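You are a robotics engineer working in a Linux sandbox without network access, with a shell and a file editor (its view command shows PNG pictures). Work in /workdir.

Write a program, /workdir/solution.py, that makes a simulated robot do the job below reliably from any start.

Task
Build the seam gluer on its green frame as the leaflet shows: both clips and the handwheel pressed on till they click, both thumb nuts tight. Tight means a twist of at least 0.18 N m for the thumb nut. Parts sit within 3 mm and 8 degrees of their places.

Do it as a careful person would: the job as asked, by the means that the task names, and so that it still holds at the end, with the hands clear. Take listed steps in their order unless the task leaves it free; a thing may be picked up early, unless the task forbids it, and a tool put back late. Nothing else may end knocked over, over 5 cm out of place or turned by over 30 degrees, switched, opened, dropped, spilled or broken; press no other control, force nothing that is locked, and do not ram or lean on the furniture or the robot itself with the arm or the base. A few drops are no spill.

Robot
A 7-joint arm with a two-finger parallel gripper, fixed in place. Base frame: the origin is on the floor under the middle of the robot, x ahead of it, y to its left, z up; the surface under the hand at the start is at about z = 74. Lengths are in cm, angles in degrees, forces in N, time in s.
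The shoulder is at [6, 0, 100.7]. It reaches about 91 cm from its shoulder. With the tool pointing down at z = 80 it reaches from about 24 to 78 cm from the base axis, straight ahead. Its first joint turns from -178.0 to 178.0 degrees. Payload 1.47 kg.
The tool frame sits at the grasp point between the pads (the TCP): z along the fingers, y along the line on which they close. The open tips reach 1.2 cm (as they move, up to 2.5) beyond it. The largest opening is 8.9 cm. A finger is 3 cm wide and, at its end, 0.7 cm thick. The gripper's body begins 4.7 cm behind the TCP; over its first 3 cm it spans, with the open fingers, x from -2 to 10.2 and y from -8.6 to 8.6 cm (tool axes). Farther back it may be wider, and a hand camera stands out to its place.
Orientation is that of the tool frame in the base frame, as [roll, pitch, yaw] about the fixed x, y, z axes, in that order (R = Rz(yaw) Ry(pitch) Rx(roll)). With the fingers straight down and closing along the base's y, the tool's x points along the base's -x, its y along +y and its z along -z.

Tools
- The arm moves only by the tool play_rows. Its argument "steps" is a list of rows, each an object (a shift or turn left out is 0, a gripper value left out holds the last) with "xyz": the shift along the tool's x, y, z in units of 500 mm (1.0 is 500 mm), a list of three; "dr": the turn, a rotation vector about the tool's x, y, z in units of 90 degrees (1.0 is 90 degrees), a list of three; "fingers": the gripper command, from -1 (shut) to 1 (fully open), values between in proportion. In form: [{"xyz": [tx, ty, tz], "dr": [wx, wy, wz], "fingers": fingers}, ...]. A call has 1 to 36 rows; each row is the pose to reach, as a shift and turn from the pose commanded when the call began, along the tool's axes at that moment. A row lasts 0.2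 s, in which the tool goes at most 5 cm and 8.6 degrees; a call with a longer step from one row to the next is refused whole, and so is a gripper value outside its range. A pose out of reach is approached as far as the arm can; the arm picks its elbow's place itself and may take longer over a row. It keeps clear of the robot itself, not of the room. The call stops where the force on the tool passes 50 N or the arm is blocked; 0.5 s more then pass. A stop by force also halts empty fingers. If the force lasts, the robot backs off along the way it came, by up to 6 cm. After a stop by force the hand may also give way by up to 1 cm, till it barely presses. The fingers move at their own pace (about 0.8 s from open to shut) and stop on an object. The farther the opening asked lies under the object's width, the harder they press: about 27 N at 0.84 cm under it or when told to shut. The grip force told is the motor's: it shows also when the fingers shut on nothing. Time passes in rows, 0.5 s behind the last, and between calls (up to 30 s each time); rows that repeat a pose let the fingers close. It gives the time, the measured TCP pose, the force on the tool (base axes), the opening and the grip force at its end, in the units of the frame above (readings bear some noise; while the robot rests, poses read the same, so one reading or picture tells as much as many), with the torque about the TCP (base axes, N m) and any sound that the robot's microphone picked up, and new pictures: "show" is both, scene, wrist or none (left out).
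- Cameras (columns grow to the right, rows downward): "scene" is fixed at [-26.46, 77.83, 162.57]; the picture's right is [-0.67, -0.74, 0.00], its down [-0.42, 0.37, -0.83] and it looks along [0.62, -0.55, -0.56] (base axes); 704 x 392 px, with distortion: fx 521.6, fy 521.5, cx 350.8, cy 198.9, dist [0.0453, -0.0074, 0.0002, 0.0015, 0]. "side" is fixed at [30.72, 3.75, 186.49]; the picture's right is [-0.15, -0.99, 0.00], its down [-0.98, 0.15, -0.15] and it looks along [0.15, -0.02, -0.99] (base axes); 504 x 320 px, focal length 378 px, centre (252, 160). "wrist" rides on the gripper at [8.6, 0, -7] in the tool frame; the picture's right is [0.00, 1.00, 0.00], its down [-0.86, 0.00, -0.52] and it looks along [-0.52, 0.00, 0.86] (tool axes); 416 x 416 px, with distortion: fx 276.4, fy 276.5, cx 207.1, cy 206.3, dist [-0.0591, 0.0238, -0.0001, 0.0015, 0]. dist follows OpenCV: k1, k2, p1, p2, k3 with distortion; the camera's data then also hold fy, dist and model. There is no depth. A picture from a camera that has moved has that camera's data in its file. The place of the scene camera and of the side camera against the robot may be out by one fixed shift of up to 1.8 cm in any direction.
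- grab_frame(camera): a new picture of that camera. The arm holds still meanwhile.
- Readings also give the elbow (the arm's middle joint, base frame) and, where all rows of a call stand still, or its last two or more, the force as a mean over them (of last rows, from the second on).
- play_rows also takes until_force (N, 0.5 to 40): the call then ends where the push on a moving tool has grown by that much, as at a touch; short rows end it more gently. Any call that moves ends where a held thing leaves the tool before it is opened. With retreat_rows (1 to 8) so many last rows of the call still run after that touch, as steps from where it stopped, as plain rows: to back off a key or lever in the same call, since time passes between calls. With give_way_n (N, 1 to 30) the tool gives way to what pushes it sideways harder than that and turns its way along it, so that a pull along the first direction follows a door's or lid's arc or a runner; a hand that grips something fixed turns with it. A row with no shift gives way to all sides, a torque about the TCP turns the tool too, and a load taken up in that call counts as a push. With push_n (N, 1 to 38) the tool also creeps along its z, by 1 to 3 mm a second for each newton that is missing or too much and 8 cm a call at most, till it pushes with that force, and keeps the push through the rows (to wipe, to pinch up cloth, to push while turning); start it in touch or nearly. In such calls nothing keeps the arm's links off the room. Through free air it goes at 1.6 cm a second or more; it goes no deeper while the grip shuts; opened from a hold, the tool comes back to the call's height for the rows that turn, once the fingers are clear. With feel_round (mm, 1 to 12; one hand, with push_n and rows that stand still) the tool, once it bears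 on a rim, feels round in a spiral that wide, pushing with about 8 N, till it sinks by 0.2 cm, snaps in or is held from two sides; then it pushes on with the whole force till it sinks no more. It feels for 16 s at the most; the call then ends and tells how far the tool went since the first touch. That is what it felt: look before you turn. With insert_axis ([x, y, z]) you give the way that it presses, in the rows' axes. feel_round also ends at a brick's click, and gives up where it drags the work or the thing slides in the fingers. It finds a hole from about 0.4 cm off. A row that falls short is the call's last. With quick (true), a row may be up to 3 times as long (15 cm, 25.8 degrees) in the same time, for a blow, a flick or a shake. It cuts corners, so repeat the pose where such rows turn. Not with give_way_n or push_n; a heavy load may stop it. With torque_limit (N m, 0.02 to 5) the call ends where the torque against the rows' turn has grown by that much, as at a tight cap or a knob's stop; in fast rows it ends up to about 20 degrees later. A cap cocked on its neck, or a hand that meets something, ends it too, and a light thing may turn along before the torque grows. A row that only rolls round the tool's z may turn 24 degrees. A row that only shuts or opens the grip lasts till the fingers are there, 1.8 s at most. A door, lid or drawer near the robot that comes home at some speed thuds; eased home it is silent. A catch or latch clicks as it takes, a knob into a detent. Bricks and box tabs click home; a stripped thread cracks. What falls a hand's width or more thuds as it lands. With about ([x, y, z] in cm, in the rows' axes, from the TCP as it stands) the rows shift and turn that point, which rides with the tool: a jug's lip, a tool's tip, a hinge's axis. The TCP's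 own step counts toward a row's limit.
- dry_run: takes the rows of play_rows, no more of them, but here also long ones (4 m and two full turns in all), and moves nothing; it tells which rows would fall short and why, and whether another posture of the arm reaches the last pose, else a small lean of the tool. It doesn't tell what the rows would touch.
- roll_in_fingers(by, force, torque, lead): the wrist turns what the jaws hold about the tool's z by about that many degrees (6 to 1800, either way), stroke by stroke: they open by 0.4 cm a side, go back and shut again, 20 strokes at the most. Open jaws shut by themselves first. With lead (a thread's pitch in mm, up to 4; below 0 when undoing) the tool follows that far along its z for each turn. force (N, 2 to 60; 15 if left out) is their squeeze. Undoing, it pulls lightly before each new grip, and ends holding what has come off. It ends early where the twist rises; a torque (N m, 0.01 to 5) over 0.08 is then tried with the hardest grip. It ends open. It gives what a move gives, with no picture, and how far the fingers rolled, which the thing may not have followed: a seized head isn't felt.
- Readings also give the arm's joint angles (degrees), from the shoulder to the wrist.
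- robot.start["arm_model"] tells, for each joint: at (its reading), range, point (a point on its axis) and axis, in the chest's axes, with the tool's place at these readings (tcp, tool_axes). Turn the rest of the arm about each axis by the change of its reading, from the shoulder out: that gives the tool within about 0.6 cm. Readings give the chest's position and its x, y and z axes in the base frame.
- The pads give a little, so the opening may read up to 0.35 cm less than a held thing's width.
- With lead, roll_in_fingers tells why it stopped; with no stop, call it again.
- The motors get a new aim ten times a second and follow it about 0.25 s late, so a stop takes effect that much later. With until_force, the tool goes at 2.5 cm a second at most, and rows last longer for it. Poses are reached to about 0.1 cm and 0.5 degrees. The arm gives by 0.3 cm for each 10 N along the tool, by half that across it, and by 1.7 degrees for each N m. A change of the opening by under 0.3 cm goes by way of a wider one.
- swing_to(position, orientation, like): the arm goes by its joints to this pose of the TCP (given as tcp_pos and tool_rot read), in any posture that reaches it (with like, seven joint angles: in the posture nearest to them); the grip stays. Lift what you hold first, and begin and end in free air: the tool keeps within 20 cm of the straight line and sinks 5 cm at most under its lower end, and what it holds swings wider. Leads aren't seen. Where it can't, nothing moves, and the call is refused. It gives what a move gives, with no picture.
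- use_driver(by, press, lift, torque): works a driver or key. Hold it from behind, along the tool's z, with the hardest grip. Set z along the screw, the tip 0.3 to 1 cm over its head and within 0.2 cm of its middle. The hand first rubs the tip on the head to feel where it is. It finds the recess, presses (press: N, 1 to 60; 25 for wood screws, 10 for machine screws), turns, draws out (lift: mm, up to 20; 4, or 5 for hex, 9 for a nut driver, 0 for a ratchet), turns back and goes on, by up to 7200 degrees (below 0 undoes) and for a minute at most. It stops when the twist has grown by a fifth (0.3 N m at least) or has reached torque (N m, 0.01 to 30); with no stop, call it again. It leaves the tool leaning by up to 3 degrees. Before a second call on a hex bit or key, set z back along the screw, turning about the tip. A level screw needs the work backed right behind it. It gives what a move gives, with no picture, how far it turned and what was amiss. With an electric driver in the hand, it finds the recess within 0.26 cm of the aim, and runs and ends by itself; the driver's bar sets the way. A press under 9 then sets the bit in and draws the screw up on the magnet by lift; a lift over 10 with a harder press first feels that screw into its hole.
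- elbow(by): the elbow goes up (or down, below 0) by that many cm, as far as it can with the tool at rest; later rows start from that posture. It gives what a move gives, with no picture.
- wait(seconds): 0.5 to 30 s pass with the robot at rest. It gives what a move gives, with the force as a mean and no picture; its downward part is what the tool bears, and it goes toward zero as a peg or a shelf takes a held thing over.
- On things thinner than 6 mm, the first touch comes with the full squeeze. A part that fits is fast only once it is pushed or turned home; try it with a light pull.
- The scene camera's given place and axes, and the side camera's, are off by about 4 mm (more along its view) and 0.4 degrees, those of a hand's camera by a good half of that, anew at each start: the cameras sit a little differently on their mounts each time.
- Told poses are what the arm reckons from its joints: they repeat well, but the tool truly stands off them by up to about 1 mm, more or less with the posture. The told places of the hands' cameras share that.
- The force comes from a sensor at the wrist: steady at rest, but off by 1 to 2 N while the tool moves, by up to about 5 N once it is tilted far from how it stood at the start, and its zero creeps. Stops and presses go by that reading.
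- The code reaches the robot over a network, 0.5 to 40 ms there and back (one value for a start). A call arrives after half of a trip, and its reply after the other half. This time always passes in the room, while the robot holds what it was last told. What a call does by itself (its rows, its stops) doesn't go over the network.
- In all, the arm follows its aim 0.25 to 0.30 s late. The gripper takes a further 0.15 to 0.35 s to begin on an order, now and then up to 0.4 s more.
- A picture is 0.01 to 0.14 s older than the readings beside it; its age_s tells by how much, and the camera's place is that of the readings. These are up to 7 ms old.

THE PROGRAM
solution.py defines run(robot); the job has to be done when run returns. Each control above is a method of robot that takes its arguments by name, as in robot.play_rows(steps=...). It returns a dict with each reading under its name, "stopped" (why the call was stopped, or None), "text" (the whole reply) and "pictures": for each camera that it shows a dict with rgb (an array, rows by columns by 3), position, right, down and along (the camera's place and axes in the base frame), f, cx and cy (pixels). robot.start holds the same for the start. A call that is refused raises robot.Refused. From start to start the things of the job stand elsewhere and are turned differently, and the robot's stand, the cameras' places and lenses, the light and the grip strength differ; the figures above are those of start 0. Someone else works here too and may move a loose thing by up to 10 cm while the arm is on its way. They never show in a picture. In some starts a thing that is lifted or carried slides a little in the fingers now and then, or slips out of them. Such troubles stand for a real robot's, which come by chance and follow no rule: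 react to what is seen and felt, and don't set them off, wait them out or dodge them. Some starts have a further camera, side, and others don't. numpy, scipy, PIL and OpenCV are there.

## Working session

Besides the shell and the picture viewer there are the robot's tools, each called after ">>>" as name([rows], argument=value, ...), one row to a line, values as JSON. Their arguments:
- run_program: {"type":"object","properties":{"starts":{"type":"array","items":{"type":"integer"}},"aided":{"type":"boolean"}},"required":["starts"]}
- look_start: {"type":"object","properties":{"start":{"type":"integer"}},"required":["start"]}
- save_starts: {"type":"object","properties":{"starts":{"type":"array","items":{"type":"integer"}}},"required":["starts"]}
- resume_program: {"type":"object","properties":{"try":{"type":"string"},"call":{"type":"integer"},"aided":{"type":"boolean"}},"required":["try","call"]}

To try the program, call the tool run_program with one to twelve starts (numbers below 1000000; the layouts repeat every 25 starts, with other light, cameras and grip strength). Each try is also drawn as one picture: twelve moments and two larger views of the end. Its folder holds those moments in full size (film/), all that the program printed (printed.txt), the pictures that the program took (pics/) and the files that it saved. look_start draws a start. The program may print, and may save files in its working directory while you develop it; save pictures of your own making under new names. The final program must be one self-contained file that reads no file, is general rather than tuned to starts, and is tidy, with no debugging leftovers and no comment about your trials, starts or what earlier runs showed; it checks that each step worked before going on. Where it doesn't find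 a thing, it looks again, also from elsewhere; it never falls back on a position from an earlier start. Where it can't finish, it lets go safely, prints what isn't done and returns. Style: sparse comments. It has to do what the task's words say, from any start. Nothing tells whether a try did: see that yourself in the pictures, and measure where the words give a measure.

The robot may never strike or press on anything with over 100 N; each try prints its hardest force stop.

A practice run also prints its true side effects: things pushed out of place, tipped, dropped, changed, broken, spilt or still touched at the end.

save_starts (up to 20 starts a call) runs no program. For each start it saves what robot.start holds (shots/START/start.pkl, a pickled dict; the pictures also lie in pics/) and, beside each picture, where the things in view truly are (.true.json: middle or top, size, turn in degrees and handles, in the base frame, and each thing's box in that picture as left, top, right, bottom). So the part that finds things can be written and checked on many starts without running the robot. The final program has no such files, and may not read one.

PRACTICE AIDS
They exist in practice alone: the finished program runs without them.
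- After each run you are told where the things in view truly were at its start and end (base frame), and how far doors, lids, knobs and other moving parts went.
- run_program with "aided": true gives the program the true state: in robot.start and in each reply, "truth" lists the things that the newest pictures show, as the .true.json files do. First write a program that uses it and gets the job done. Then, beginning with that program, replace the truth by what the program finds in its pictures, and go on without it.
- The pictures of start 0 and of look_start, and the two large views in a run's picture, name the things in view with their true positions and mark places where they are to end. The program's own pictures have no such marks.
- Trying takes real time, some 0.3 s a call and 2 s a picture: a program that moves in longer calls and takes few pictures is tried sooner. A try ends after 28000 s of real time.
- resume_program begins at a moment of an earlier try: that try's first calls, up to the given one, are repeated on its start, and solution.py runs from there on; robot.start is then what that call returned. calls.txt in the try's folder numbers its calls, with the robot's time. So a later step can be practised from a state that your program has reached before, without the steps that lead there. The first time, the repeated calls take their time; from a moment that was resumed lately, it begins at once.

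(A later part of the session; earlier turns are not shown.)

>>> run_program(starts=[0,1,2,3,4,5,6,7,8,9,10,11], aided=true)

```text
start 0: the program crashed; ended at 5 s after 3 calls; force stops 0; side effects: none; picture: runs/007_start0/film.png
truly, at the start (base frame, cm): low bronze bearing middle [36.7, 4.9, 74.9], turned -95.0 degrees; low bronze bearing middle [81.6, 21.3, 74.9], turned -66.0 degrees; tall white bearing middle [37.3, -12.2, 75.9], turned -20.0 degrees; tall white bearing middle [68.4, -3.3, 75.9], turned 4.0 degrees; black pressure block middle [46.1, 15.5, 75.0], turned 158.0 degrees; black pressure block middle [87.5, 20.4, 75.0], turned -162.0 degrees; steel paste roller middle [49.4, -31.3, 77.5], turned 0.0 degrees; red rubber roller middle [56.9, -30.2, 77.5], turned 0.0 degrees; brass metering rod middle [63.4, -29.1, 77.4], turned 0.0 degrees; paste pan middle [66.1, 18.9, 75.8], turned -98.0 degrees; feed table middle [53.3, 36.3, 75.7], turned -90.0 degrees; yellow delivery plate middle [68.9, 35.6, 74.4], turned -94.0 degrees; blue side guide middle [43.0, 24.2, 74.6], turned -131.0 degrees; blue side guide middle [53.9, 12.1, 74.6], turned 33.0 degrees; orange clip middle [39.3, -5.9, 74.7], turned 158.0 degrees; thumb nut middle [72.1, 3.0, 74.7], turned 4.0 degrees
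truly, at the end (base frame, cm): low bronze bearing middle [36.7, 4.9, 74.9], turned -95.0 degrees; low bronze bearing middle [81.6, 21.3, 74.9], turned -66.0 degrees; tall white bearing middle [37.3, -12.2, 75.9], turned -20.0 degrees; tall white bearing middle [68.4, -3.3, 75.9], turned 4.0 degrees; black pressure block middle [46.1, 15.5, 75.0], turned 158.0 degrees; black pressure block middle [87.5, 20.4, 75.0], turned -162.0 degrees; steel paste roller middle [49.4, -31.3, 77.5], turned 0.0 degrees; red rubber roller middle [56.9, -30.2, 77.5], turned 0.0 degrees; brass metering rod middle [63.4, -29.1, 77.4], turned 0.0 degrees; paste pan middle [66.1, 18.9, 75.8], turned -98.0 degrees; feed table middle [53.3, 36.3, 75.7], turned -90.0 degrees; yellow delivery plate middle [68.9, 35.6, 74.4], turned -94.0 degrees; blue side guide middle [43.0, 24.2, 74.6], turned -131.0 degrees; blue side guide middle [53.9, 12.1, 74.6], turned 33.0 degrees; orange clip middle [39.3, -5.9, 74.7], turned 158.0 degrees; thumb nut middle [72.1, 3.0, 74.7], turned 4.0 degrees
Traceback (most recent call last):
  File "solution.py", line 295, in run
    p = a.look(tool((6 + r * np.cos(np.radians(az)), r * np.sin(np.radians(az)), z), az, lean), f'S{r}_{az}')
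  File "solution.py", line 288, in look
    p.update(name=name, tcp=r['tcp_pos'], rot=r['tool_rot'], truth=r.get('truth'), q=r['joint angles'], w=r['gripper_width']); s.out.append(p); return p
                            ~^^^^^^^^^^^
KeyError: 'tcp_pos'

start 1: the program crashed; ended at 5 s after 3 calls; force stops 0; side effects: none; picture: runs/007_start1/film.png
truly, at the start (base frame, cm): low bronze bearing middle [57.8, 28.9, 74.9], turned 51.0 degrees; low bronze bearing middle [38.7, 3.7, 74.9], turned -112.0 degrees; tall white bearing middle [68.9, 1.0, 75.9], turned 125.0 degrees; tall white bearing middle [52.0, 26.0, 75.9], turned 50.0 degrees; black pressure block middle [44.7, 13.6, 75.0], turned 113.0 degrees; black pressure block middle [66.2, 16.5, 75.0], turned 71.0 degrees; steel paste roller middle [49.4, -26.3, 77.5], turned 0.0 degrees; red rubber roller middle [56.9, -25.2, 77.5], turned 0.0 degrees; brass metering rod middle [63.4, -24.1, 77.4], turned 0.0 degrees; paste pan middle [69.0, 28.3, 75.8], turned -19.0 degrees; feed table middle [53.3, 41.3, 75.7], turned -90.0 degrees; yellow delivery plate middle [64.0, 41.1, 75.8], turned -97.0 degrees; blue side guide middle [54.0, 15.6, 74.6], turned -113.0 degrees; blue side guide middle [32.5, 23.4, 74.6], turned 99.0 degrees; orange clip middle [55.0, -39.9, 74.7], turned 100.0 degrees; thumb nut middle [78.2, -38.9, 74.7], turned 143.0 degrees
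truly, at the end (base frame, cm): low bronze bearing middle [57.8, 28.9, 74.9], turned 51.0 degrees; low bronze bearing middle [38.7, 3.7, 74.9], turned -112.0 degrees; tall white bearing middle [68.9, 1.0, 75.9], turned 125.0 degrees; tall white bearing middle [52.0, 26.0, 75.9], turned 50.0 degrees; black pressure block middle [44.7, 13.6, 75.0], turned 113.0 degrees; black pressure block middle [66.2, 16.5, 75.0], turned 71.0 degrees; steel paste roller middle [49.4, -26.3, 77.5], turned 0.0 degrees; red rubber roller middle [56.9, -25.2, 77.5], turned 0.0 degrees; brass metering rod middle [63.4, -24.1, 77.4], turned 0.0 degrees; paste pan middle [69.0, 28.3, 75.8], turned -19.0 degrees; feed table middle [53.3, 41.3, 75.7], turned -90.0 degrees; yellow delivery plate middle [64.0, 41.1, 75.8], turned -97.0 degrees; blue side guide middle [54.0, 15.6, 74.6], turned -113.0 degrees; blue side guide middle [32.5, 23.4, 74.6], turned 99.0 degrees; orange clip middle [55.0, -39.9, 74.7], turned 100.0 degrees; thumb nut middle [78.2, -38.9, 74.7], turned 143.0 degrees
Traceback (most recent call last):
  File "solution.py", line 295, in run
    p = a.look(tool((6 + r * np.cos(np.radians(az)), r * np.sin(np.radians(az)), z), az, lean), f'S{r}_{az}')
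  File "solution.py", line 288, in look
    p.update(name=name, tcp=r['tcp_pos'], rot=r['tool_rot'], truth=r.get('truth'), q=r['joint angles'], w=r['gripper_width']); s.out.append(p); return p
                            ~^^^^^^^^^^^
KeyError: 'tcp_pos'

start 2: the program crashed; ended at 5 s after 3 calls; force stops 0; side effects: none; picture: runs/007_start2/film.png
truly, at the start (base frame, cm): low bronze bearing middle [43.1, 17.3, 74.9], turned -103.0 degrees; low bronze bearing middle [34.8, 21.0, 74.9], turned 139.0 degrees; tall white bearing middle [48.7, 25.2, 75.9], turned -63.0 degrees; tall white bearing middle [70.9, 49.3, 75.9], turned 91.0 degrees; black pressure block middle [36.5, -3.0, 75.0], turned -51.0 degrees; black pressure block middle [39.8, 27.4, 75.0], turned -131.0 degrees; steel paste roller middle [49.4, -26.3, 77.5], turned 0.0 degrees; red rubber roller middle [56.9, -25.2, 77.5], turned 0.0 degrees; brass metering rod middle [63.4, -24.1, 77.4], turned 0.0 degrees; paste pan middle [61.7, 18.1, 75.8], turned -177.0 degrees; feed table middle [51.5, 39.3, 75.7], turned -84.0 degrees; yellow delivery plate middle [63.7, 39.0, 75.8], turned -90.0 degrees; blue side guide middle [75.3, 35.8, 74.6], turned 148.0 degrees; blue side guide middle [70.8, 26.1, 74.6], turned 96.0 degrees; orange clip middle [72.8, -0.8, 74.7], turned 15.0 degrees; thumb nut middle [67.7, 1.5, 74.7], turned 85.0 degrees
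truly, at the end (base frame, cm): low bronze bearing middle [43.1, 17.3, 74.9], turned -103.0 degrees; low bronze bearing middle [34.8, 21.0, 74.9], turned 139.0 degrees; tall white bearing middle [48.7, 25.2, 75.9], turned -63.0 degrees; tall white bearing middle [70.9, 49.3, 75.9], turned 91.0 degrees; black pressure block middle [36.5, -3.0, 75.0], turned -51.0 degrees; black pressure block middle [39.8, 27.4, 75.0], turned -131.0 degrees; steel paste roller middle [49.4, -26.3, 77.5], turned 0.0 degrees; red rubber roller middle [56.9, -25.2, 77.5], turned 0.0 degrees; brass metering rod middle [63.4, -24.1, 77.4], turned 0.0 degrees; paste pan middle [61.7, 18.1, 75.8], turned -177.0 degrees; feed table middle [51.5, 39.3, 75.7], turned -84.0 degrees; yellow delivery plate middle [63.7, 39.0, 75.8], turned -90.0 degrees; blue side guide middle [75.3, 35.8, 74.6], turned 148.0 degrees; blue side guide middle [70.8, 26.1, 74.6], turned 96.0 degrees; orange clip middle [72.8, -0.8, 74.7], turned 15.0 degrees; thumb nut middle [67.7, 1.5, 74.7], turned 85.0 degrees
Traceback (most recent call last):
  File "solution.py", line 295, in run
    p = a.look(tool((6 + r * np.cos(np.radians(az)), r * np.sin(np.radians(az)), z), az, lean), f'S{r}_{az}')
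  File "solution.py", line 288, in look
    p.update(name=name, tcp=r['tcp_pos'], rot=r['tool_rot'], truth=r.get('truth'), q=r['joint angles'], w=r['gripper_width']); s.out.append(p); return p
                            ~^^^^^^^^^^^
KeyError: 'tcp_pos'

start 3: the program crashed; ended at 6 s after 3 calls; force stops 0; side effects: none; picture: runs/007_start3/film.png
truly, at the start (base frame, cm): low bronze bearing middle [39.4, 21.0, 74.9], turned 80.0 degrees; low bronze bearing middle [65.6, 25.8, 74.9], turned -167.0 degrees; tall white bearing middle [32.6, 26.3, 75.9], turned 138.0 degrees; tall white bearing middle [45.7, 33.6, 75.9], turned 100.0 degrees; black pressure block middle [49.0, 20.2, 75.0], turned 136.0 degrees; black pressure block middle [79.5, 30.6, 75.0], turned -115.0 degrees; steel paste roller middle [49.4, -26.3, 77.5], turned 0.0 degrees; red rubber roller middle [56.9, -25.2, 77.5], turned 0.0 degrees; brass metering rod middle [63.4, -24.1, 77.4], turned 0.0 degrees; paste pan middle [59.6, 18.6, 75.8], turned 8.0 degrees; feed table middle [53.3, 41.3, 75.7], turned -90.0 degrees; yellow delivery plate middle [65.5, 42.3, 75.6], turned -106.0 degrees; blue side guide middle [67.0, 7.8, 74.6], turned -148.0 degrees; blue side guide middle [73.4, 3.1, 74.6], turned -158.0 degrees; orange clip middle [72.3, -4.4, 74.7], turned -47.0 degrees; thumb nut middle [58.3, -41.8, 74.7], turned -11.0 degrees
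truly, at the end (base frame, cm): low bronze bearing middle [39.4, 21.0, 74.9], turned 80.0 degrees; low bronze bearing middle [65.6, 25.8, 74.9], turned -167.0 degrees; tall white bearing middle [32.6, 26.3, 75.9], turned 138.0 degrees; tall white bearing middle [45.7, 33.6, 75.9], turned 100.0 degrees; black pressure block middle [49.0, 20.2, 75.0], turned 136.0 degrees; black pressure block middle [79.5, 30.6, 75.0], turned -115.0 degrees; steel paste roller middle [49.4, -26.3, 77.5], turned 0.0 degrees; red rubber roller middle [56.9, -25.2, 77.5], turned 0.0 degrees; brass metering rod middle [63.4, -24.1, 77.4], turned 0.0 degrees; paste pan middle [59.6, 18.6, 75.8], turned 8.0 degrees; feed table middle [53.3, 41.3, 75.7], turned -90.0 degrees; yellow delivery plate middle [65.5, 42.3, 75.6], turned -106.0 degrees; blue side guide middle [67.0, 7.8, 74.6], turned -148.0 degrees; blue side guide middle [73.4, 3.1, 74.6], turned -158.0 degrees; orange clip middle [72.3, -4.4, 74.7], turned -47.0 degrees; thumb nut middle [58.3, -41.8, 74.7], turned -11.0 degrees
Traceback (most recent call last):
  File "solution.py", line 295, in run
    p = a.look(tool((6 + r * np.cos(np.radians(az)), r * np.sin(np.radians(az)), z), az, lean), f'S{r}_{az}')
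  File "solution.py", line 288, in look
    p.update(name=name, tcp=r['tcp_pos'], rot=r['tool_rot'], truth=r.get('truth'), q=r['joint angles'], w=r['gripper_width']); s.out.append(p); return p
                            ~^^^^^^^^^^^
KeyError: 'tcp_pos'

start 4: the program crashed; ended at 5 s after 3 calls; force stops 0; side effects: none; picture: runs/007_start4/film.png
truly, at the start (base frame, cm): low bronze bearing middle [54.3, 34.6, 74.9], turned -16.0 degrees; low bronze bearing middle [55.4, 23.9, 74.9], turned -7.0 degrees; tall white bearing middle [60.9, 30.3, 75.9], turned -71.0 degrees; tall white bearing middle [36.9, 30.2, 75.9], turned 55.0 degrees; black pressure block middle [37.3, 12.7, 75.0], turned 2.0 degrees; black pressure block middle [69.6, 3.6, 75.0], turned 164.0 degrees; steel paste roller middle [49.4, -21.3, 77.5], turned 0.0 degrees; red rubber roller middle [56.9, -20.2, 77.5], turned 0.0 degrees; brass metering rod middle [63.4, -19.1, 77.4], turned 0.0 degrees; paste pan middle [71.3, 21.5, 75.8], turned -109.0 degrees; feed table middle [53.3, 46.3, 75.7], turned -90.0 degrees; yellow delivery plate middle [70.0, 41.5, 74.4], turned -117.0 degrees; blue side guide middle [83.7, 37.4, 74.6], turned -151.0 degrees; blue side guide middle [42.8, 17.7, 74.6], turned -5.0 degrees; orange clip middle [75.3, -36.0, 74.7], turned -85.0 degrees; thumb nut middle [70.8, -7.7, 74.7], turned 69.0 degrees
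truly, at the end (base frame, cm): low bronze bearing middle [54.3, 34.6, 74.9], turned -16.0 degrees; low bronze bearing middle [55.4, 23.9, 74.9], turned -7.0 degrees; tall white bearing middle [60.9, 30.3, 75.9], turned -71.0 degrees; tall white bearing middle [36.9, 30.2, 75.9], turned 55.0 degrees; black pressure block middle [37.3, 12.7, 75.0], turned 2.0 degrees; black pressure block middle [69.6, 3.6, 75.0], turned 164.0 degrees; steel paste roller middle [49.4, -21.3, 77.5], turned 0.0 degrees; red rubber roller middle [56.9, -20.2, 77.5], turned 0.0 degrees; brass metering rod middle [63.4, -19.1, 77.4], turned 0.0 degrees; paste pan middle [71.3, 21.5, 75.8], turned -109.0 degrees; feed table middle [53.3, 46.3, 75.7], turned -90.0 degrees; yellow delivery plate middle [70.0, 41.5, 74.4], turned -117.0 degrees; blue side guide middle [83.7, 37.4, 74.6], turned -151.0 degrees; blue side guide middle [42.8, 17.7, 74.6], turned -5.0 degrees; orange clip middle [75.3, -36.0, 74.7], turned -85.0 degrees; thumb nut middle [70.8, -7.7, 74.7], turned 69.0 degrees
Traceback (most recent call last):
  File "solution.py", line 295, in run
    p = a.look(tool((6 + r * np.cos(np.radians(az)), r * np.sin(np.radians(az)), z), az, lean), f'S{r}_{az}')
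  File "solution.py", line 288, in look
    p.update(name=name, tcp=r['tcp_pos'], rot=r['tool_rot'], truth=r.get('truth'), q=r['joint angles'], w=r['gripper_width']); s.out.append(p); return p
                            ~^^^^^^^^^^^
KeyError: 'tcp_pos'

start 5: the program crashed; ended at 5 s after 3 calls; force stops 0; side effects: none; picture: runs/007_start5/film.png
truly, at the start (base frame, cm): low bronze bearing middle [73.3, 33.4, 74.9], turned 172.0 degrees; low bronze bearing middle [39.3, -1.8, 74.9], turned -4.0 degrees; tall white bearing middle [62.2, 14.6, 75.9], turned -127.0 degrees; tall white bearing middle [58.2, 20.1, 75.9], turned 177.0 degrees; black pressure block middle [41.2, 20.0, 75.0], turned -124.0 degrees; black pressure block middle [68.5, 11.9, 75.0], turned -59.0 degrees; steel paste roller middle [49.4, -31.3, 77.5], turned 0.0 degrees; red rubber roller middle [56.9, -30.2, 77.5], turned 0.0 degrees; brass metering rod middle [63.4, -29.1, 77.4], turned 0.0 degrees; paste pan middle [78.4, 25.0, 75.8], turned 171.0 degrees; feed table middle [52.8, 34.9, 75.7], turned -89.0 degrees; yellow delivery plate middle [67.6, 37.8, 74.4], turned -87.0 degrees; blue side guide middle [39.5, 34.6, 74.6], turned -37.0 degrees; blue side guide middle [61.7, 8.0, 74.6], turned -73.0 degrees; orange clip middle [71.7, -31.9, 74.7], turned -30.0 degrees; thumb nut middle [68.1, -14.7, 74.7], turned 4.0 degrees
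truly, at the end (base frame, cm): low bronze bearing middle [73.3, 33.4, 74.9], turned 172.0 degrees; low bronze bearing middle [39.3, -1.8, 74.9], turned -4.0 degrees; tall white bearing middle [62.2, 14.6, 75.9], turned -127.0 degrees; tall white bearing middle [58.2, 20.1, 75.9], turned 177.0 degrees; black pressure block middle [41.2, 20.0, 75.0], turned -124.0 degrees; black pressure block middle [68.5, 11.9, 75.0], turned -59.0 degrees; steel paste roller middle [49.4, -31.3, 77.5], turned 0.0 degrees; red rubber roller middle [56.9, -30.2, 77.5], turned 0.0 degrees; brass metering rod middle [63.4, -29.1, 77.4], turned 0.0 degrees; paste pan middle [78.4, 25.0, 75.8], turned 171.0 degrees; feed table middle [52.8, 34.9, 75.7], turned -89.0 degrees; yellow delivery plate middle [67.6, 37.8, 74.4], turned -87.0 degrees; blue side guide middle [39.5, 34.6, 74.6], turned -37.0 degrees; blue side guide middle [61.7, 8.0, 74.6], turned -73.0 degrees; orange clip middle [71.7, -31.9, 74.7], turned -30.0 degrees; orange clip middle [71.1, -21.4, 74.7], turned -162.0 degrees
Traceback (most recent call last):
  File "solution.py", line 295, in run
    p = a.look(tool((6 + r * np.cos(np.radians(az)), r * np.sin(np.radians(az)), z), az, lean), f'S{r}_{az}')
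  File "solution.py", line 288, in look
    p.update(name=name, tcp=r['tcp_pos'], rot=r['tool_rot'], truth=r.get('truth'), q=r['joint angles'], w=r['gripper_width']); s.out.append(p); return p
                            ~^^^^^^^^^^^
KeyError: 'tcp_pos'

start 6: the program crashed; ended at 5 s after 3 calls; force stops 0; side effects: none; picture: runs/007_start6/film.png
truly, at the start (base frame, cm): low bronze bearing middle [55.8, 14.8, 74.9], turned -155.0 degrees; low bronze bearing middle [72.3, 13.6, 74.9], turned -34.0 degrees; tall white bearing middle [37.7, 0.6, 75.9], turned -4.0 degrees; tall white bearing middle [71.6, 24.8, 75.9], turned 179.0 degrees; black pressure block middle [48.2, 11.9, 75.0], turned -68.0 degrees; black pressure block middle [77.6, 22.0, 75.0], turned -147.0 degrees; steel paste roller middle [49.4, -31.3, 77.5], turned 0.0 degrees; red rubber roller middle [56.9, -30.2, 77.5], turned 0.0 degrees; brass metering rod middle [63.4, -29.1, 77.4], turned 0.0 degrees; paste pan middle [64.3, 13.2, 75.8], turned 95.0 degrees; feed table middle [40.4, 38.4, 74.3], turned -76.0 degrees; yellow delivery plate middle [63.2, 29.6, 75.2], turned -89.0 degrees; blue side guide middle [46.0, 27.1, 74.6], turned 144.0 degrees; blue side guide middle [86.0, 32.3, 74.6], turned 140.0 degrees; orange clip middle [66.0, -47.6, 74.7], turned -48.0 degrees; thumb nut middle [76.5, -35.5, 74.7], turned 133.0 degrees
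truly, at the end (base frame, cm): low bronze bearing middle [55.8, 14.8, 74.9], turned -155.0 degrees; low bronze bearing middle [72.3, 13.6, 74.9], turned -34.0 degrees; tall white bearing middle [37.7, 0.6, 75.9], turned -4.0 degrees; tall white bearing middle [71.6, 24.8, 75.9], turned 179.0 degrees; black pressure block middle [48.2, 11.9, 75.0], turned -68.0 degrees; black pressure block middle [77.6, 22.0, 75.0], turned -147.0 degrees; steel paste roller middle [49.4, -31.3, 77.5], turned 0.0 degrees; red rubber roller middle [56.9, -30.2, 77.5], turned 0.0 degrees; brass metering rod middle [63.4, -29.1, 77.4], turned 0.0 degrees; paste pan middle [64.3, 13.2, 75.8], turned 95.0 degrees; feed table middle [40.4, 38.4, 74.3], turned -76.0 degrees; yellow delivery plate middle [63.2, 29.6, 75.2], turned -89.0 degrees; blue side guide middle [46.0, 27.1, 74.6], turned 144.0 degrees; blue side guide middle [86.0, 32.3, 74.6], turned 140.0 degrees; orange clip middle [66.0, -47.6, 74.7], turned -48.0 degrees; thumb nut middle [76.5, -35.5, 74.7], turned 133.0 degrees
Traceback (most recent call last):
  File "solution.py", line 295, in run
    p = a.look(tool((6 + r * np.cos(np.radians(az)), r * np.sin(np.radians(az)), z), az, lean), f'S{r}_{az}')
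  File "solution.py", line 288, in look
    p.update(name=name, tcp=r['tcp_pos'], rot=r['tool_rot'], truth=r.get('truth'), q=r['joint angles'], w=r['gripper_width']); s.out.append(p); return p
                            ~^^^^^^^^^^^
KeyError: 'tcp_pos'

start 7: the program crashed; ended at 6 s after 3 calls; force stops 0; side effects: none; picture: runs/007_start7/film.png
truly, at the start (base frame, cm): low bronze bearing middle [54.4, 8.1, 74.9], turned 145.0 degrees; low bronze bearing middle [41.1, 35.1, 74.9], turned 168.0 degrees; tall white bearing middle [71.0, 20.6, 75.9], turned -15.0 degrees; tall white bearing middle [83.3, 31.9, 75.9], turned 47.0 degrees; black pressure block middle [37.3, -5.4, 75.0], turned -101.0 degrees; black pressure block middle [65.4, 10.8, 75.0], turned 134.0 degrees; steel paste roller middle [54.4, -31.3, 77.5], turned 0.0 degrees; red rubber roller middle [61.9, -30.2, 77.5], turned 0.0 degrees; brass metering rod middle [68.4, -29.1, 77.4], turned 0.0 degrees; paste pan middle [73.6, 8.0, 75.8], turned -91.0 degrees; feed table middle [56.2, 29.2, 75.1], turned -70.0 degrees; yellow delivery plate middle [69.4, 34.5, 75.8], turned -92.0 degrees; blue side guide middle [36.6, 22.8, 74.6], turned 55.0 degrees; blue side guide middle [83.8, 17.2, 74.6], turned 103.0 degrees; orange clip middle [65.7, -40.6, 74.7], turned 115.0 degrees; thumb nut middle [43.1, -9.0, 74.7], turned 123.0 degrees
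truly, at the end (base frame, cm): low bronze bearing middle [54.4, 8.1, 74.9], turned 145.0 degrees; low bronze bearing middle [41.1, 35.1, 74.9], turned 168.0 degrees; tall white bearing middle [71.0, 20.6, 75.9], turned -15.0 degrees; tall white bearing middle [83.3, 31.9, 75.9], turned 47.0 degrees; black pressure block middle [37.3, -5.4, 75.0], turned -101.0 degrees; black pressure block middle [65.4, 10.8, 75.0], turned 134.0 degrees; steel paste roller middle [54.4, -31.3, 77.5], turned 0.0 degrees; red rubber roller middle [61.9, -30.2, 77.5], turned 0.0 degrees; brass metering rod middle [68.4, -29.1, 77.4], turned 0.0 degrees; paste pan middle [73.6, 8.0, 75.8], turned -91.0 degrees; feed table middle [56.2, 29.2, 75.1], turned -70.0 degrees; yellow delivery plate middle [69.4, 34.5, 75.8], turned -92.0 degrees; blue side guide middle [36.6, 22.8, 74.6], turned 55.0 degrees; blue side guide middle [83.8, 17.2, 74.6], turned 103.0 degrees; orange clip middle [65.7, -40.6, 74.7], turned 115.0 degrees; thumb nut middle [43.1, -9.0, 74.7], turned 123.0 degrees
Traceback (most recent call last):
  File "solution.py", line 295, in run
    p = a.look(tool((6 + r * np.cos(np.radians(az)), r * np.sin(np.radians(az)), z), az, lean), f'S{r}_{az}')
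  File "solution.py", line 288, in look
    p.update(name=name, tcp=r['tcp_pos'], rot=r['tool_rot'], truth=r.get('truth'), q=r['joint angles'], w=r['gripper_width']); s.out.append(p); return p
                            ~^^^^^^^^^^^
KeyError: 'tcp_pos'

start 8: the program crashed; ended at 5 s after 3 calls; force stops 0; side effects: none; picture: runs/007_start8/film.png
truly, at the start (base frame, cm): low bronze bearing middle [40.4, -9.4, 74.9], turned 39.0 degrees; low bronze bearing middle [51.2, 7.2, 74.9], turned -167.0 degrees; tall white bearing middle [50.6, 14.7, 75.9], turned 20.0 degrees; tall white bearing middle [58.9, 9.2, 75.9], turned 43.0 degrees; black pressure block middle [74.6, 17.9, 75.0], turned -29.0 degrees; black pressure block middle [69.6, 23.5, 75.0], turned -85.0 degrees; steel paste roller middle [49.4, -31.3, 77.5], turned 0.0 degrees; red rubber roller middle [56.9, -30.2, 77.5], turned 0.0 degrees; brass metering rod middle [63.4, -29.1, 77.4], turned 0.0 degrees; paste pan middle [71.2, 7.8, 75.8], turned 120.0 degrees; feed table middle [40.6, 35.2, 74.3], turned -102.0 degrees; yellow delivery plate middle [61.5, 29.7, 75.3], turned -100.0 degrees; blue side guide middle [67.7, 17.9, 74.6], turned 68.0 degrees; blue side guide middle [69.2, 29.9, 74.6], turned -167.0 degrees; orange clip middle [73.0, -2.8, 74.7], turned 109.0 degrees; thumb nut middle [82.9, -39.4, 74.7], turned -68.0 degrees
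truly, at the end (base frame, cm): low bronze bearing middle [40.4, -9.4, 74.9], turned 39.0 degrees; low bronze bearing middle [51.2, 7.2, 74.9], turned -167.0 degrees; tall white bearing middle [50.6, 14.7, 75.9], turned 20.0 degrees; tall white bearing middle [58.9, 9.2, 75.9], turned 43.0 degrees; black pressure block middle [74.6, 17.9, 75.0], turned -29.0 degrees; black pressure block middle [69.6, 23.5, 75.0], turned -85.0 degrees; steel paste roller middle [49.4, -31.3, 77.5], turned 0.0 degrees; red rubber roller middle [56.9, -30.2, 77.5], turned 0.0 degrees; brass metering rod middle [63.4, -29.1, 77.4], turned 0.0 degrees; paste pan middle [71.2, 7.8, 75.8], turned 120.0 degrees; feed table middle [40.6, 35.2, 74.3], turned -102.0 degrees; yellow delivery plate middle [61.5, 29.7, 75.3], turned -100.0 degrees; blue side guide middle [67.7, 17.9, 74.6], turned 68.0 degrees; blue side guide middle [69.2, 29.9, 74.6], turned -167.0 degrees; orange clip middle [73.0, -2.8, 74.7], turned 109.0 degrees; thumb nut middle [82.9, -39.4, 74.7], turned -68.0 degrees
Traceback (most recent call last):
  File "solution.py", line 295, in run
    p = a.look(tool((6 + r * np.cos(np.radians(az)), r * np.sin(np.radians(az)), z), az, lean), f'S{r}_{az}')
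  File "solution.py", line 288, in look
    p.update(name=name, tcp=r['tcp_pos'], rot=r['tool_rot'], truth=r.get('truth'), q=r['joint angles'], w=r['gripper_width']); s.out.append(p); return p
                            ~^^^^^^^^^^^
KeyError: 'tcp_pos'

start 9: the program crashed; ended at 5 s after 3 calls; force stops 0; side effects: none; picture: runs/007_start9/film.png
truly, at the start (base frame, cm): low bronze bearing middle [29.6, 25.4, 74.9], turned 57.0 degrees; low bronze bearing middle [69.2, 22.9, 74.9], turned 80.0 degrees; tall white bearing middle [36.5, 10.5, 75.9], turned -146.0 degrees; tall white bearing middle [41.9, 38.8, 75.9], turned -39.0 degrees; black pressure block middle [34.2, 39.7, 75.0], turned -177.0 degrees; black pressure block middle [77.7, 35.6, 75.0], turned -58.0 degrees; steel paste roller middle [49.4, -21.3, 77.5], turned 0.0 degrees; red rubber roller middle [56.9, -20.2, 77.5], turned 0.0 degrees; brass metering rod middle [63.4, -19.1, 77.4], turned 0.0 degrees; paste pan middle [71.1, 6.4, 75.8], turned 129.0 degrees; feed table middle [49.4, 40.1, 75.2], turned -81.0 degrees; yellow delivery plate middle [64.3, 36.0, 74.4], turned -90.0 degrees; blue side guide middle [50.4, 19.0, 74.6], turned -89.0 degrees; blue side guide middle [42.5, 24.3, 74.6], turned -117.0 degrees; orange clip middle [73.0, -17.9, 74.7], turned 36.0 degrees; thumb nut middle [82.6, -24.7, 74.7], turned 134.0 degrees
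truly, at the end (base frame, cm): low bronze bearing middle [29.6, 25.4, 74.9], turned 57.0 degrees; low bronze bearing middle [69.2, 22.9, 74.9], turned 80.0 degrees; tall white bearing middle [36.5, 10.5, 75.9], turned -146.0 degrees; tall white bearing middle [41.9, 38.8, 75.9], turned -39.0 degrees; black pressure block middle [34.2, 39.7, 75.0], turned -177.0 degrees; black pressure block middle [77.7, 35.6, 75.0], turned -58.0 degrees; steel paste roller middle [49.4, -21.3, 77.5], turned 0.0 degrees; red rubber roller middle [56.9, -20.2, 77.5], turned 0.0 degrees; brass metering rod middle [63.4, -19.1, 77.4], turned 0.0 degrees; paste pan middle [71.1, 6.4, 75.8], turned 129.0 degrees; feed table middle [49.4, 40.1, 75.2], turned -81.0 degrees; yellow delivery plate middle [64.3, 36.0, 74.4], turned -90.0 degrees; blue side guide middle [50.4, 19.0, 74.6], turned -89.0 degrees; blue side guide middle [42.5, 24.3, 74.6], turned -117.0 degrees; orange clip middle [73.0, -17.9, 74.7], turned 36.0 degrees; thumb nut middle [82.6, -24.7, 74.7], turned 134.0 degrees
Traceback (most recent call last):
  File "solution.py", line 295, in run
    p = a.look(tool((6 + r * np.cos(np.radians(az)), r * np.sin(np.radians(az)), z), az, lean), f'S{r}_{az}')
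  File "solution.py", line 288, in look
    p.update(name=name, tcp=r['tcp_pos'], rot=r['tool_rot'], truth=r.get('truth'), q=r['joint angles'], w=r['gripper_width']); s.out.append(p); return p
                            ~^^^^^^^^^^^
KeyError: 'tcp_pos'

start 10: the program crashed; ended at 6 s after 3 calls; force stops 0; side effects: none; picture: runs/007_start10/film.png
truly, at the start (base frame, cm): low bronze bearing middle [39.2, 34.9, 74.9], turned -79.0 degrees; low bronze bearing middle [34.7, 39.9, 74.9], turned -177.0 degrees; tall white bearing middle [42.7, 11.9, 75.9], turned -23.0 degrees; tall white bearing middle [68.0, 13.8, 75.9], turned -129.0 degrees; black pressure block middle [68.6, 37.2, 75.0], turned 2.0 degrees; black pressure block middle [55.6, 27.6, 75.0], turned 12.0 degrees; steel paste roller middle [49.4, -21.3, 77.5], turned 0.0 degrees; red rubber roller middle [56.9, -20.2, 77.5], turned 0.0 degrees; brass metering rod middle [63.4, -19.1, 77.4], turned 0.0 degrees; paste pan middle [68.1, 26.0, 75.8], turned -94.0 degrees; feed table middle [53.3, 46.3, 75.7], turned -90.0 degrees; yellow delivery plate middle [70.4, 47.3, 74.4], turned -64.0 degrees; blue side guide middle [43.3, 20.0, 74.6], turned 154.0 degrees; blue side guide middle [52.9, 19.3, 74.6], turned 116.0 degrees; orange clip middle [62.7, -7.8, 74.7], turned -56.0 degrees; thumb nut middle [44.9, -7.2, 74.7], turned -133.0 degrees
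truly, at the end (base frame, cm): low bronze bearing middle [39.2, 34.9, 74.9], turned -79.0 degrees; low bronze bearing middle [34.7, 39.9, 74.9], turned -177.0 degrees; tall white bearing middle [42.7, 11.9, 75.9], turned -23.0 degrees; tall white bearing middle [68.0, 13.8, 75.9], turned -129.0 degrees; black pressure block middle [68.6, 37.2, 75.0], turned 2.0 degrees; black pressure block middle [55.6, 27.6, 75.0], turned 12.0 degrees; steel paste roller middle [49.4, -21.3, 77.5], turned 0.0 degrees; red rubber roller middle [56.9, -20.2, 77.5], turned 0.0 degrees; brass metering rod middle [63.4, -19.1, 77.4], turned 0.0 degrees; paste pan middle [68.1, 26.0, 75.8], turned -94.0 degrees; feed table middle [53.3, 46.3, 75.7], turned -90.0 degrees; yellow delivery plate middle [70.4, 47.3, 74.4], turned -64.0 degrees; blue side guide middle [43.3, 20.0, 74.6], turned 154.0 degrees; blue side guide middle [52.9, 19.3, 74.6], turned 116.0 degrees; orange clip middle [62.7, -7.8, 74.7], turned -56.0 degrees; thumb nut middle [44.9, -7.2, 74.7], turned -133.0 degrees
Traceback (most recent call last):
  File "solution.py", line 295, in run
    p = a.look(tool((6 + r * np.cos(np.radians(az)), r * np.sin(np.radians(az)), z), az, lean), f'S{r}_{az}')
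  File "solution.py", line 288, in look
    p.update(name=name, tcp=r['tcp_pos'], rot=r['tool_rot'], truth=r.get('truth'), q=r['joint angles'], w=r['gripper_width']); s.out.append(p); return p
                            ~^^^^^^^^^^^
KeyError: 'tcp_pos'

start 11: the program crashed; ended at 6 s after 3 calls; force stops 0; side effects: none; picture: runs/007_start11/film.png
truly, at the start (base frame, cm): low bronze bearing middle [68.9, 28.7, 74.9], turned 24.0 degrees; low bronze bearing middle [34.2, 21.8, 74.9], turned -10.0 degrees; tall white bearing middle [58.2, 27.7, 75.9], turned 71.0 degrees; tall white bearing middle [46.3, 10.1, 75.9], turned 171.0 degrees; black pressure block middle [57.9, 16.4, 75.0], turned 170.0 degrees; black pressure block middle [52.3, 7.1, 75.0], turned 85.0 degrees; steel paste roller middle [49.4, -31.3, 77.5], turned 0.0 degrees; red rubber roller middle [56.9, -30.2, 77.5], turned 0.0 degrees; brass metering rod middle [63.4, -29.1, 77.4], turned 0.0 degrees; paste pan middle [38.3, 2.4, 75.8], turned -75.0 degrees; feed table middle [53.3, 36.3, 75.7], turned -90.0 degrees; yellow delivery plate middle [70.9, 38.3, 74.4], turned -79.0 degrees; blue side guide middle [67.5, 17.5, 74.6], turned -32.0 degrees; blue side guide middle [74.2, 22.0, 74.6], turned 29.0 degrees; orange clip middle [82.0, -36.8, 74.7], turned -43.0 degrees; thumb nut middle [69.8, 3.0, 74.7], turned 119.0 degrees
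truly, at the end (base frame, cm): low bronze bearing middle [68.9, 28.7, 74.9], turned 24.0 degrees; low bronze bearing middle [34.2, 21.8, 74.9], turned -10.0 degrees; tall white bearing middle [58.2, 27.7, 75.9], turned 71.0 degrees; tall white bearing middle [46.3, 10.1, 75.9], turned 171.0 degrees; black pressure block middle [57.9, 16.4, 75.0], turned 170.0 degrees; black pressure block middle [52.3, 7.1, 75.0], turned 85.0 degrees; steel paste roller middle [49.4, -31.3, 77.5], turned 0.0 degrees; red rubber roller middle [56.9, -30.2, 77.5], turned 0.0 degrees; brass metering rod middle [63.4, -29.1, 77.4], turned 0.0 degrees; paste pan middle [38.3, 2.4, 75.8], turned -75.0 degrees; feed table middle [53.3, 36.3, 75.7], turned -90.0 degrees; yellow delivery plate middle [70.9, 38.3, 74.4], turned -79.0 degrees; blue side guide middle [67.5, 17.5, 74.6], turned -32.0 degrees; blue side guide middle [74.2, 22.0, 74.6], turned 29.0 degrees; orange clip middle [82.0, -36.8, 74.7], turned -43.0 degrees; thumb nut middle [69.8, 3.0, 74.7], turned 119.0 degrees
Traceback (most recent call last):
  File "solution.py", line 295, in run
    p = a.look(tool((6 + r * np.cos(np.radians(az)), r * np.sin(np.radians(az)), z), az, lean), f'S{r}_{az}')
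  File "solution.py", line 288, in look
    p.update(name=name, tcp=r['tcp_pos'], rot=r['tool_rot'], truth=r.get('truth'), q=r['joint angles'], w=r['gripper_width']); s.out.append(p); return p
                            ~^^^^^^^^^^^
KeyError: 'tcp_pos'
```

```bash
cd /workdir; sed -i "s/tcp=r\['tcp_pos'\], rot=r\['tool_rot'\], truth=r.get('truth'), q=r\['joint angles'\], w=r\['gripper_width'\]/tcp=s.last['tcp_pos'], rot=s.last['tool_rot'], truth=r.get('truth'), q=s.last['joint angles'], w=s.last['gripper_width']/" dev/survey.py; cat src/a_base.py src/b_shapes.py src/c_fit.py dev/survey.py > solution.py; grep -n "p.update" solution.py; rm -rf runs/007*
```

```text
288:        p.update(name=name, tcp=s.last['tcp_pos'], rot=s.last['tool_rot'], truth=r.get('truth'), q=s.last['joint angles'], w=s.last['gripper_width']); s.out.append(p); return p
```

>>> run_program(starts=[7], aided=true)

```text
start 7: the program ran to its end; ended at 36 s after 29 calls; force stops 0; side effects: none; picture: runs/008_start7/film.png
truly, at the start (base frame, cm): low bronze bearing middle [54.4, 8.1, 74.9], turned 145.0 degrees; low bronze bearing middle [41.1, 35.1, 74.9], turned 168.0 degrees; tall white bearing middle [71.0, 20.6, 75.9], turned -15.0 degrees; tall white bearing middle [83.3, 31.9, 75.9], turned 47.0 degrees; black pressure block middle [37.3, -5.4, 75.0], turned -101.0 degrees; black pressure block middle [65.4, 10.8, 75.0], turned 134.0 degrees; steel paste roller middle [54.4, -31.3, 77.5], turned 0.0 degrees; red rubber roller middle [61.9, -30.2, 77.5], turned 0.0 degrees; brass metering rod middle [68.4, -29.1, 77.4], turned 0.0 degrees; paste pan middle [73.6, 8.0, 75.8], turned -91.0 degrees; feed table middle [56.2, 29.2, 75.1], turned -70.0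 degrees; yellow delivery plate middle [69.4, 34.5, 75.8], turned -92.0 degrees; blue side guide middle [36.6, 22.8, 74.6], turned 55.0 degrees; blue side guide middle [83.8, 17.2, 74.6], turned 103.0 degrees; orange clip middle [65.7, -40.6, 74.7], turned 115.0 degrees; thumb nut middle [43.1, -9.0, 74.7], turned 123.0 degrees
truly, at the end (base frame, cm): low bronze bearing middle [54.4, 8.1, 74.9], turned 145.0 degrees; low bronze bearing middle [41.1, 35.1, 74.9], turned 168.0 degrees; tall white bearing middle [71.0, 20.6, 75.9], turned -15.0 degrees; tall white bearing middle [83.3, 31.9, 75.9], turned 47.0 degrees; black pressure block middle [37.3, -5.4, 75.0], turned -101.0 degrees; black pressure block middle [65.4, 10.8, 75.0], turned 134.0 degrees; steel paste roller middle [54.4, -31.3, 77.5], turned 0.0 degrees; red rubber roller middle [61.9, -30.2, 77.5], turned 0.0 degrees; brass metering rod middle [68.4, -29.1, 77.4], turned 0.0 degrees; paste pan middle [73.6, 8.0, 75.8], turned -91.0 degrees; feed table middle [56.2, 29.2, 75.1], turned -70.0 degrees; yellow delivery plate middle [69.4, 34.5, 75.8], turned -92.0 degrees; blue side guide middle [36.6, 22.8, 74.6], turned 55.0 degrees; blue side guide middle [83.8, 17.2, 74.6], turned 103.0 degrees; orange clip middle [65.7, -40.6, 74.7], turned 115.0 degrees; thumb nut middle [43.1, -9.0, 74.7], turned 123.0 degrees
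[62.92094317 -9.92905962 75.        ]
time_s: 28.8
tcp_pos: [71.48, -3.26, 96.32]
tool_rot: [177.9, 11.3, 34.7]
contact_force: [0.0, -0.3, 0.0]
ft_torque: [0.04, -0.01, 0.01]
gripper_width: 8.89
grip_force: 0.1
joint angles: [0.1, 59.9, 1.3, 25.1, -9.4, 103.1, -35.6]
elbow: [34.0, 0.21, 110.81]
out of reach, approached as far as the arm can: row 7 (row 7: the arm is stretched; short by 0.9 cm and 5.0 degrees)
joints allow a turn about the tool's z of: [210.0, -140.0]
chest position: [-0.0, 0.01, 100.71]
chest axes: [[1.0, 0.0, 0.0], [0.0, 1.0, 0.0], [0.0, 0.0, 1.0]]
```

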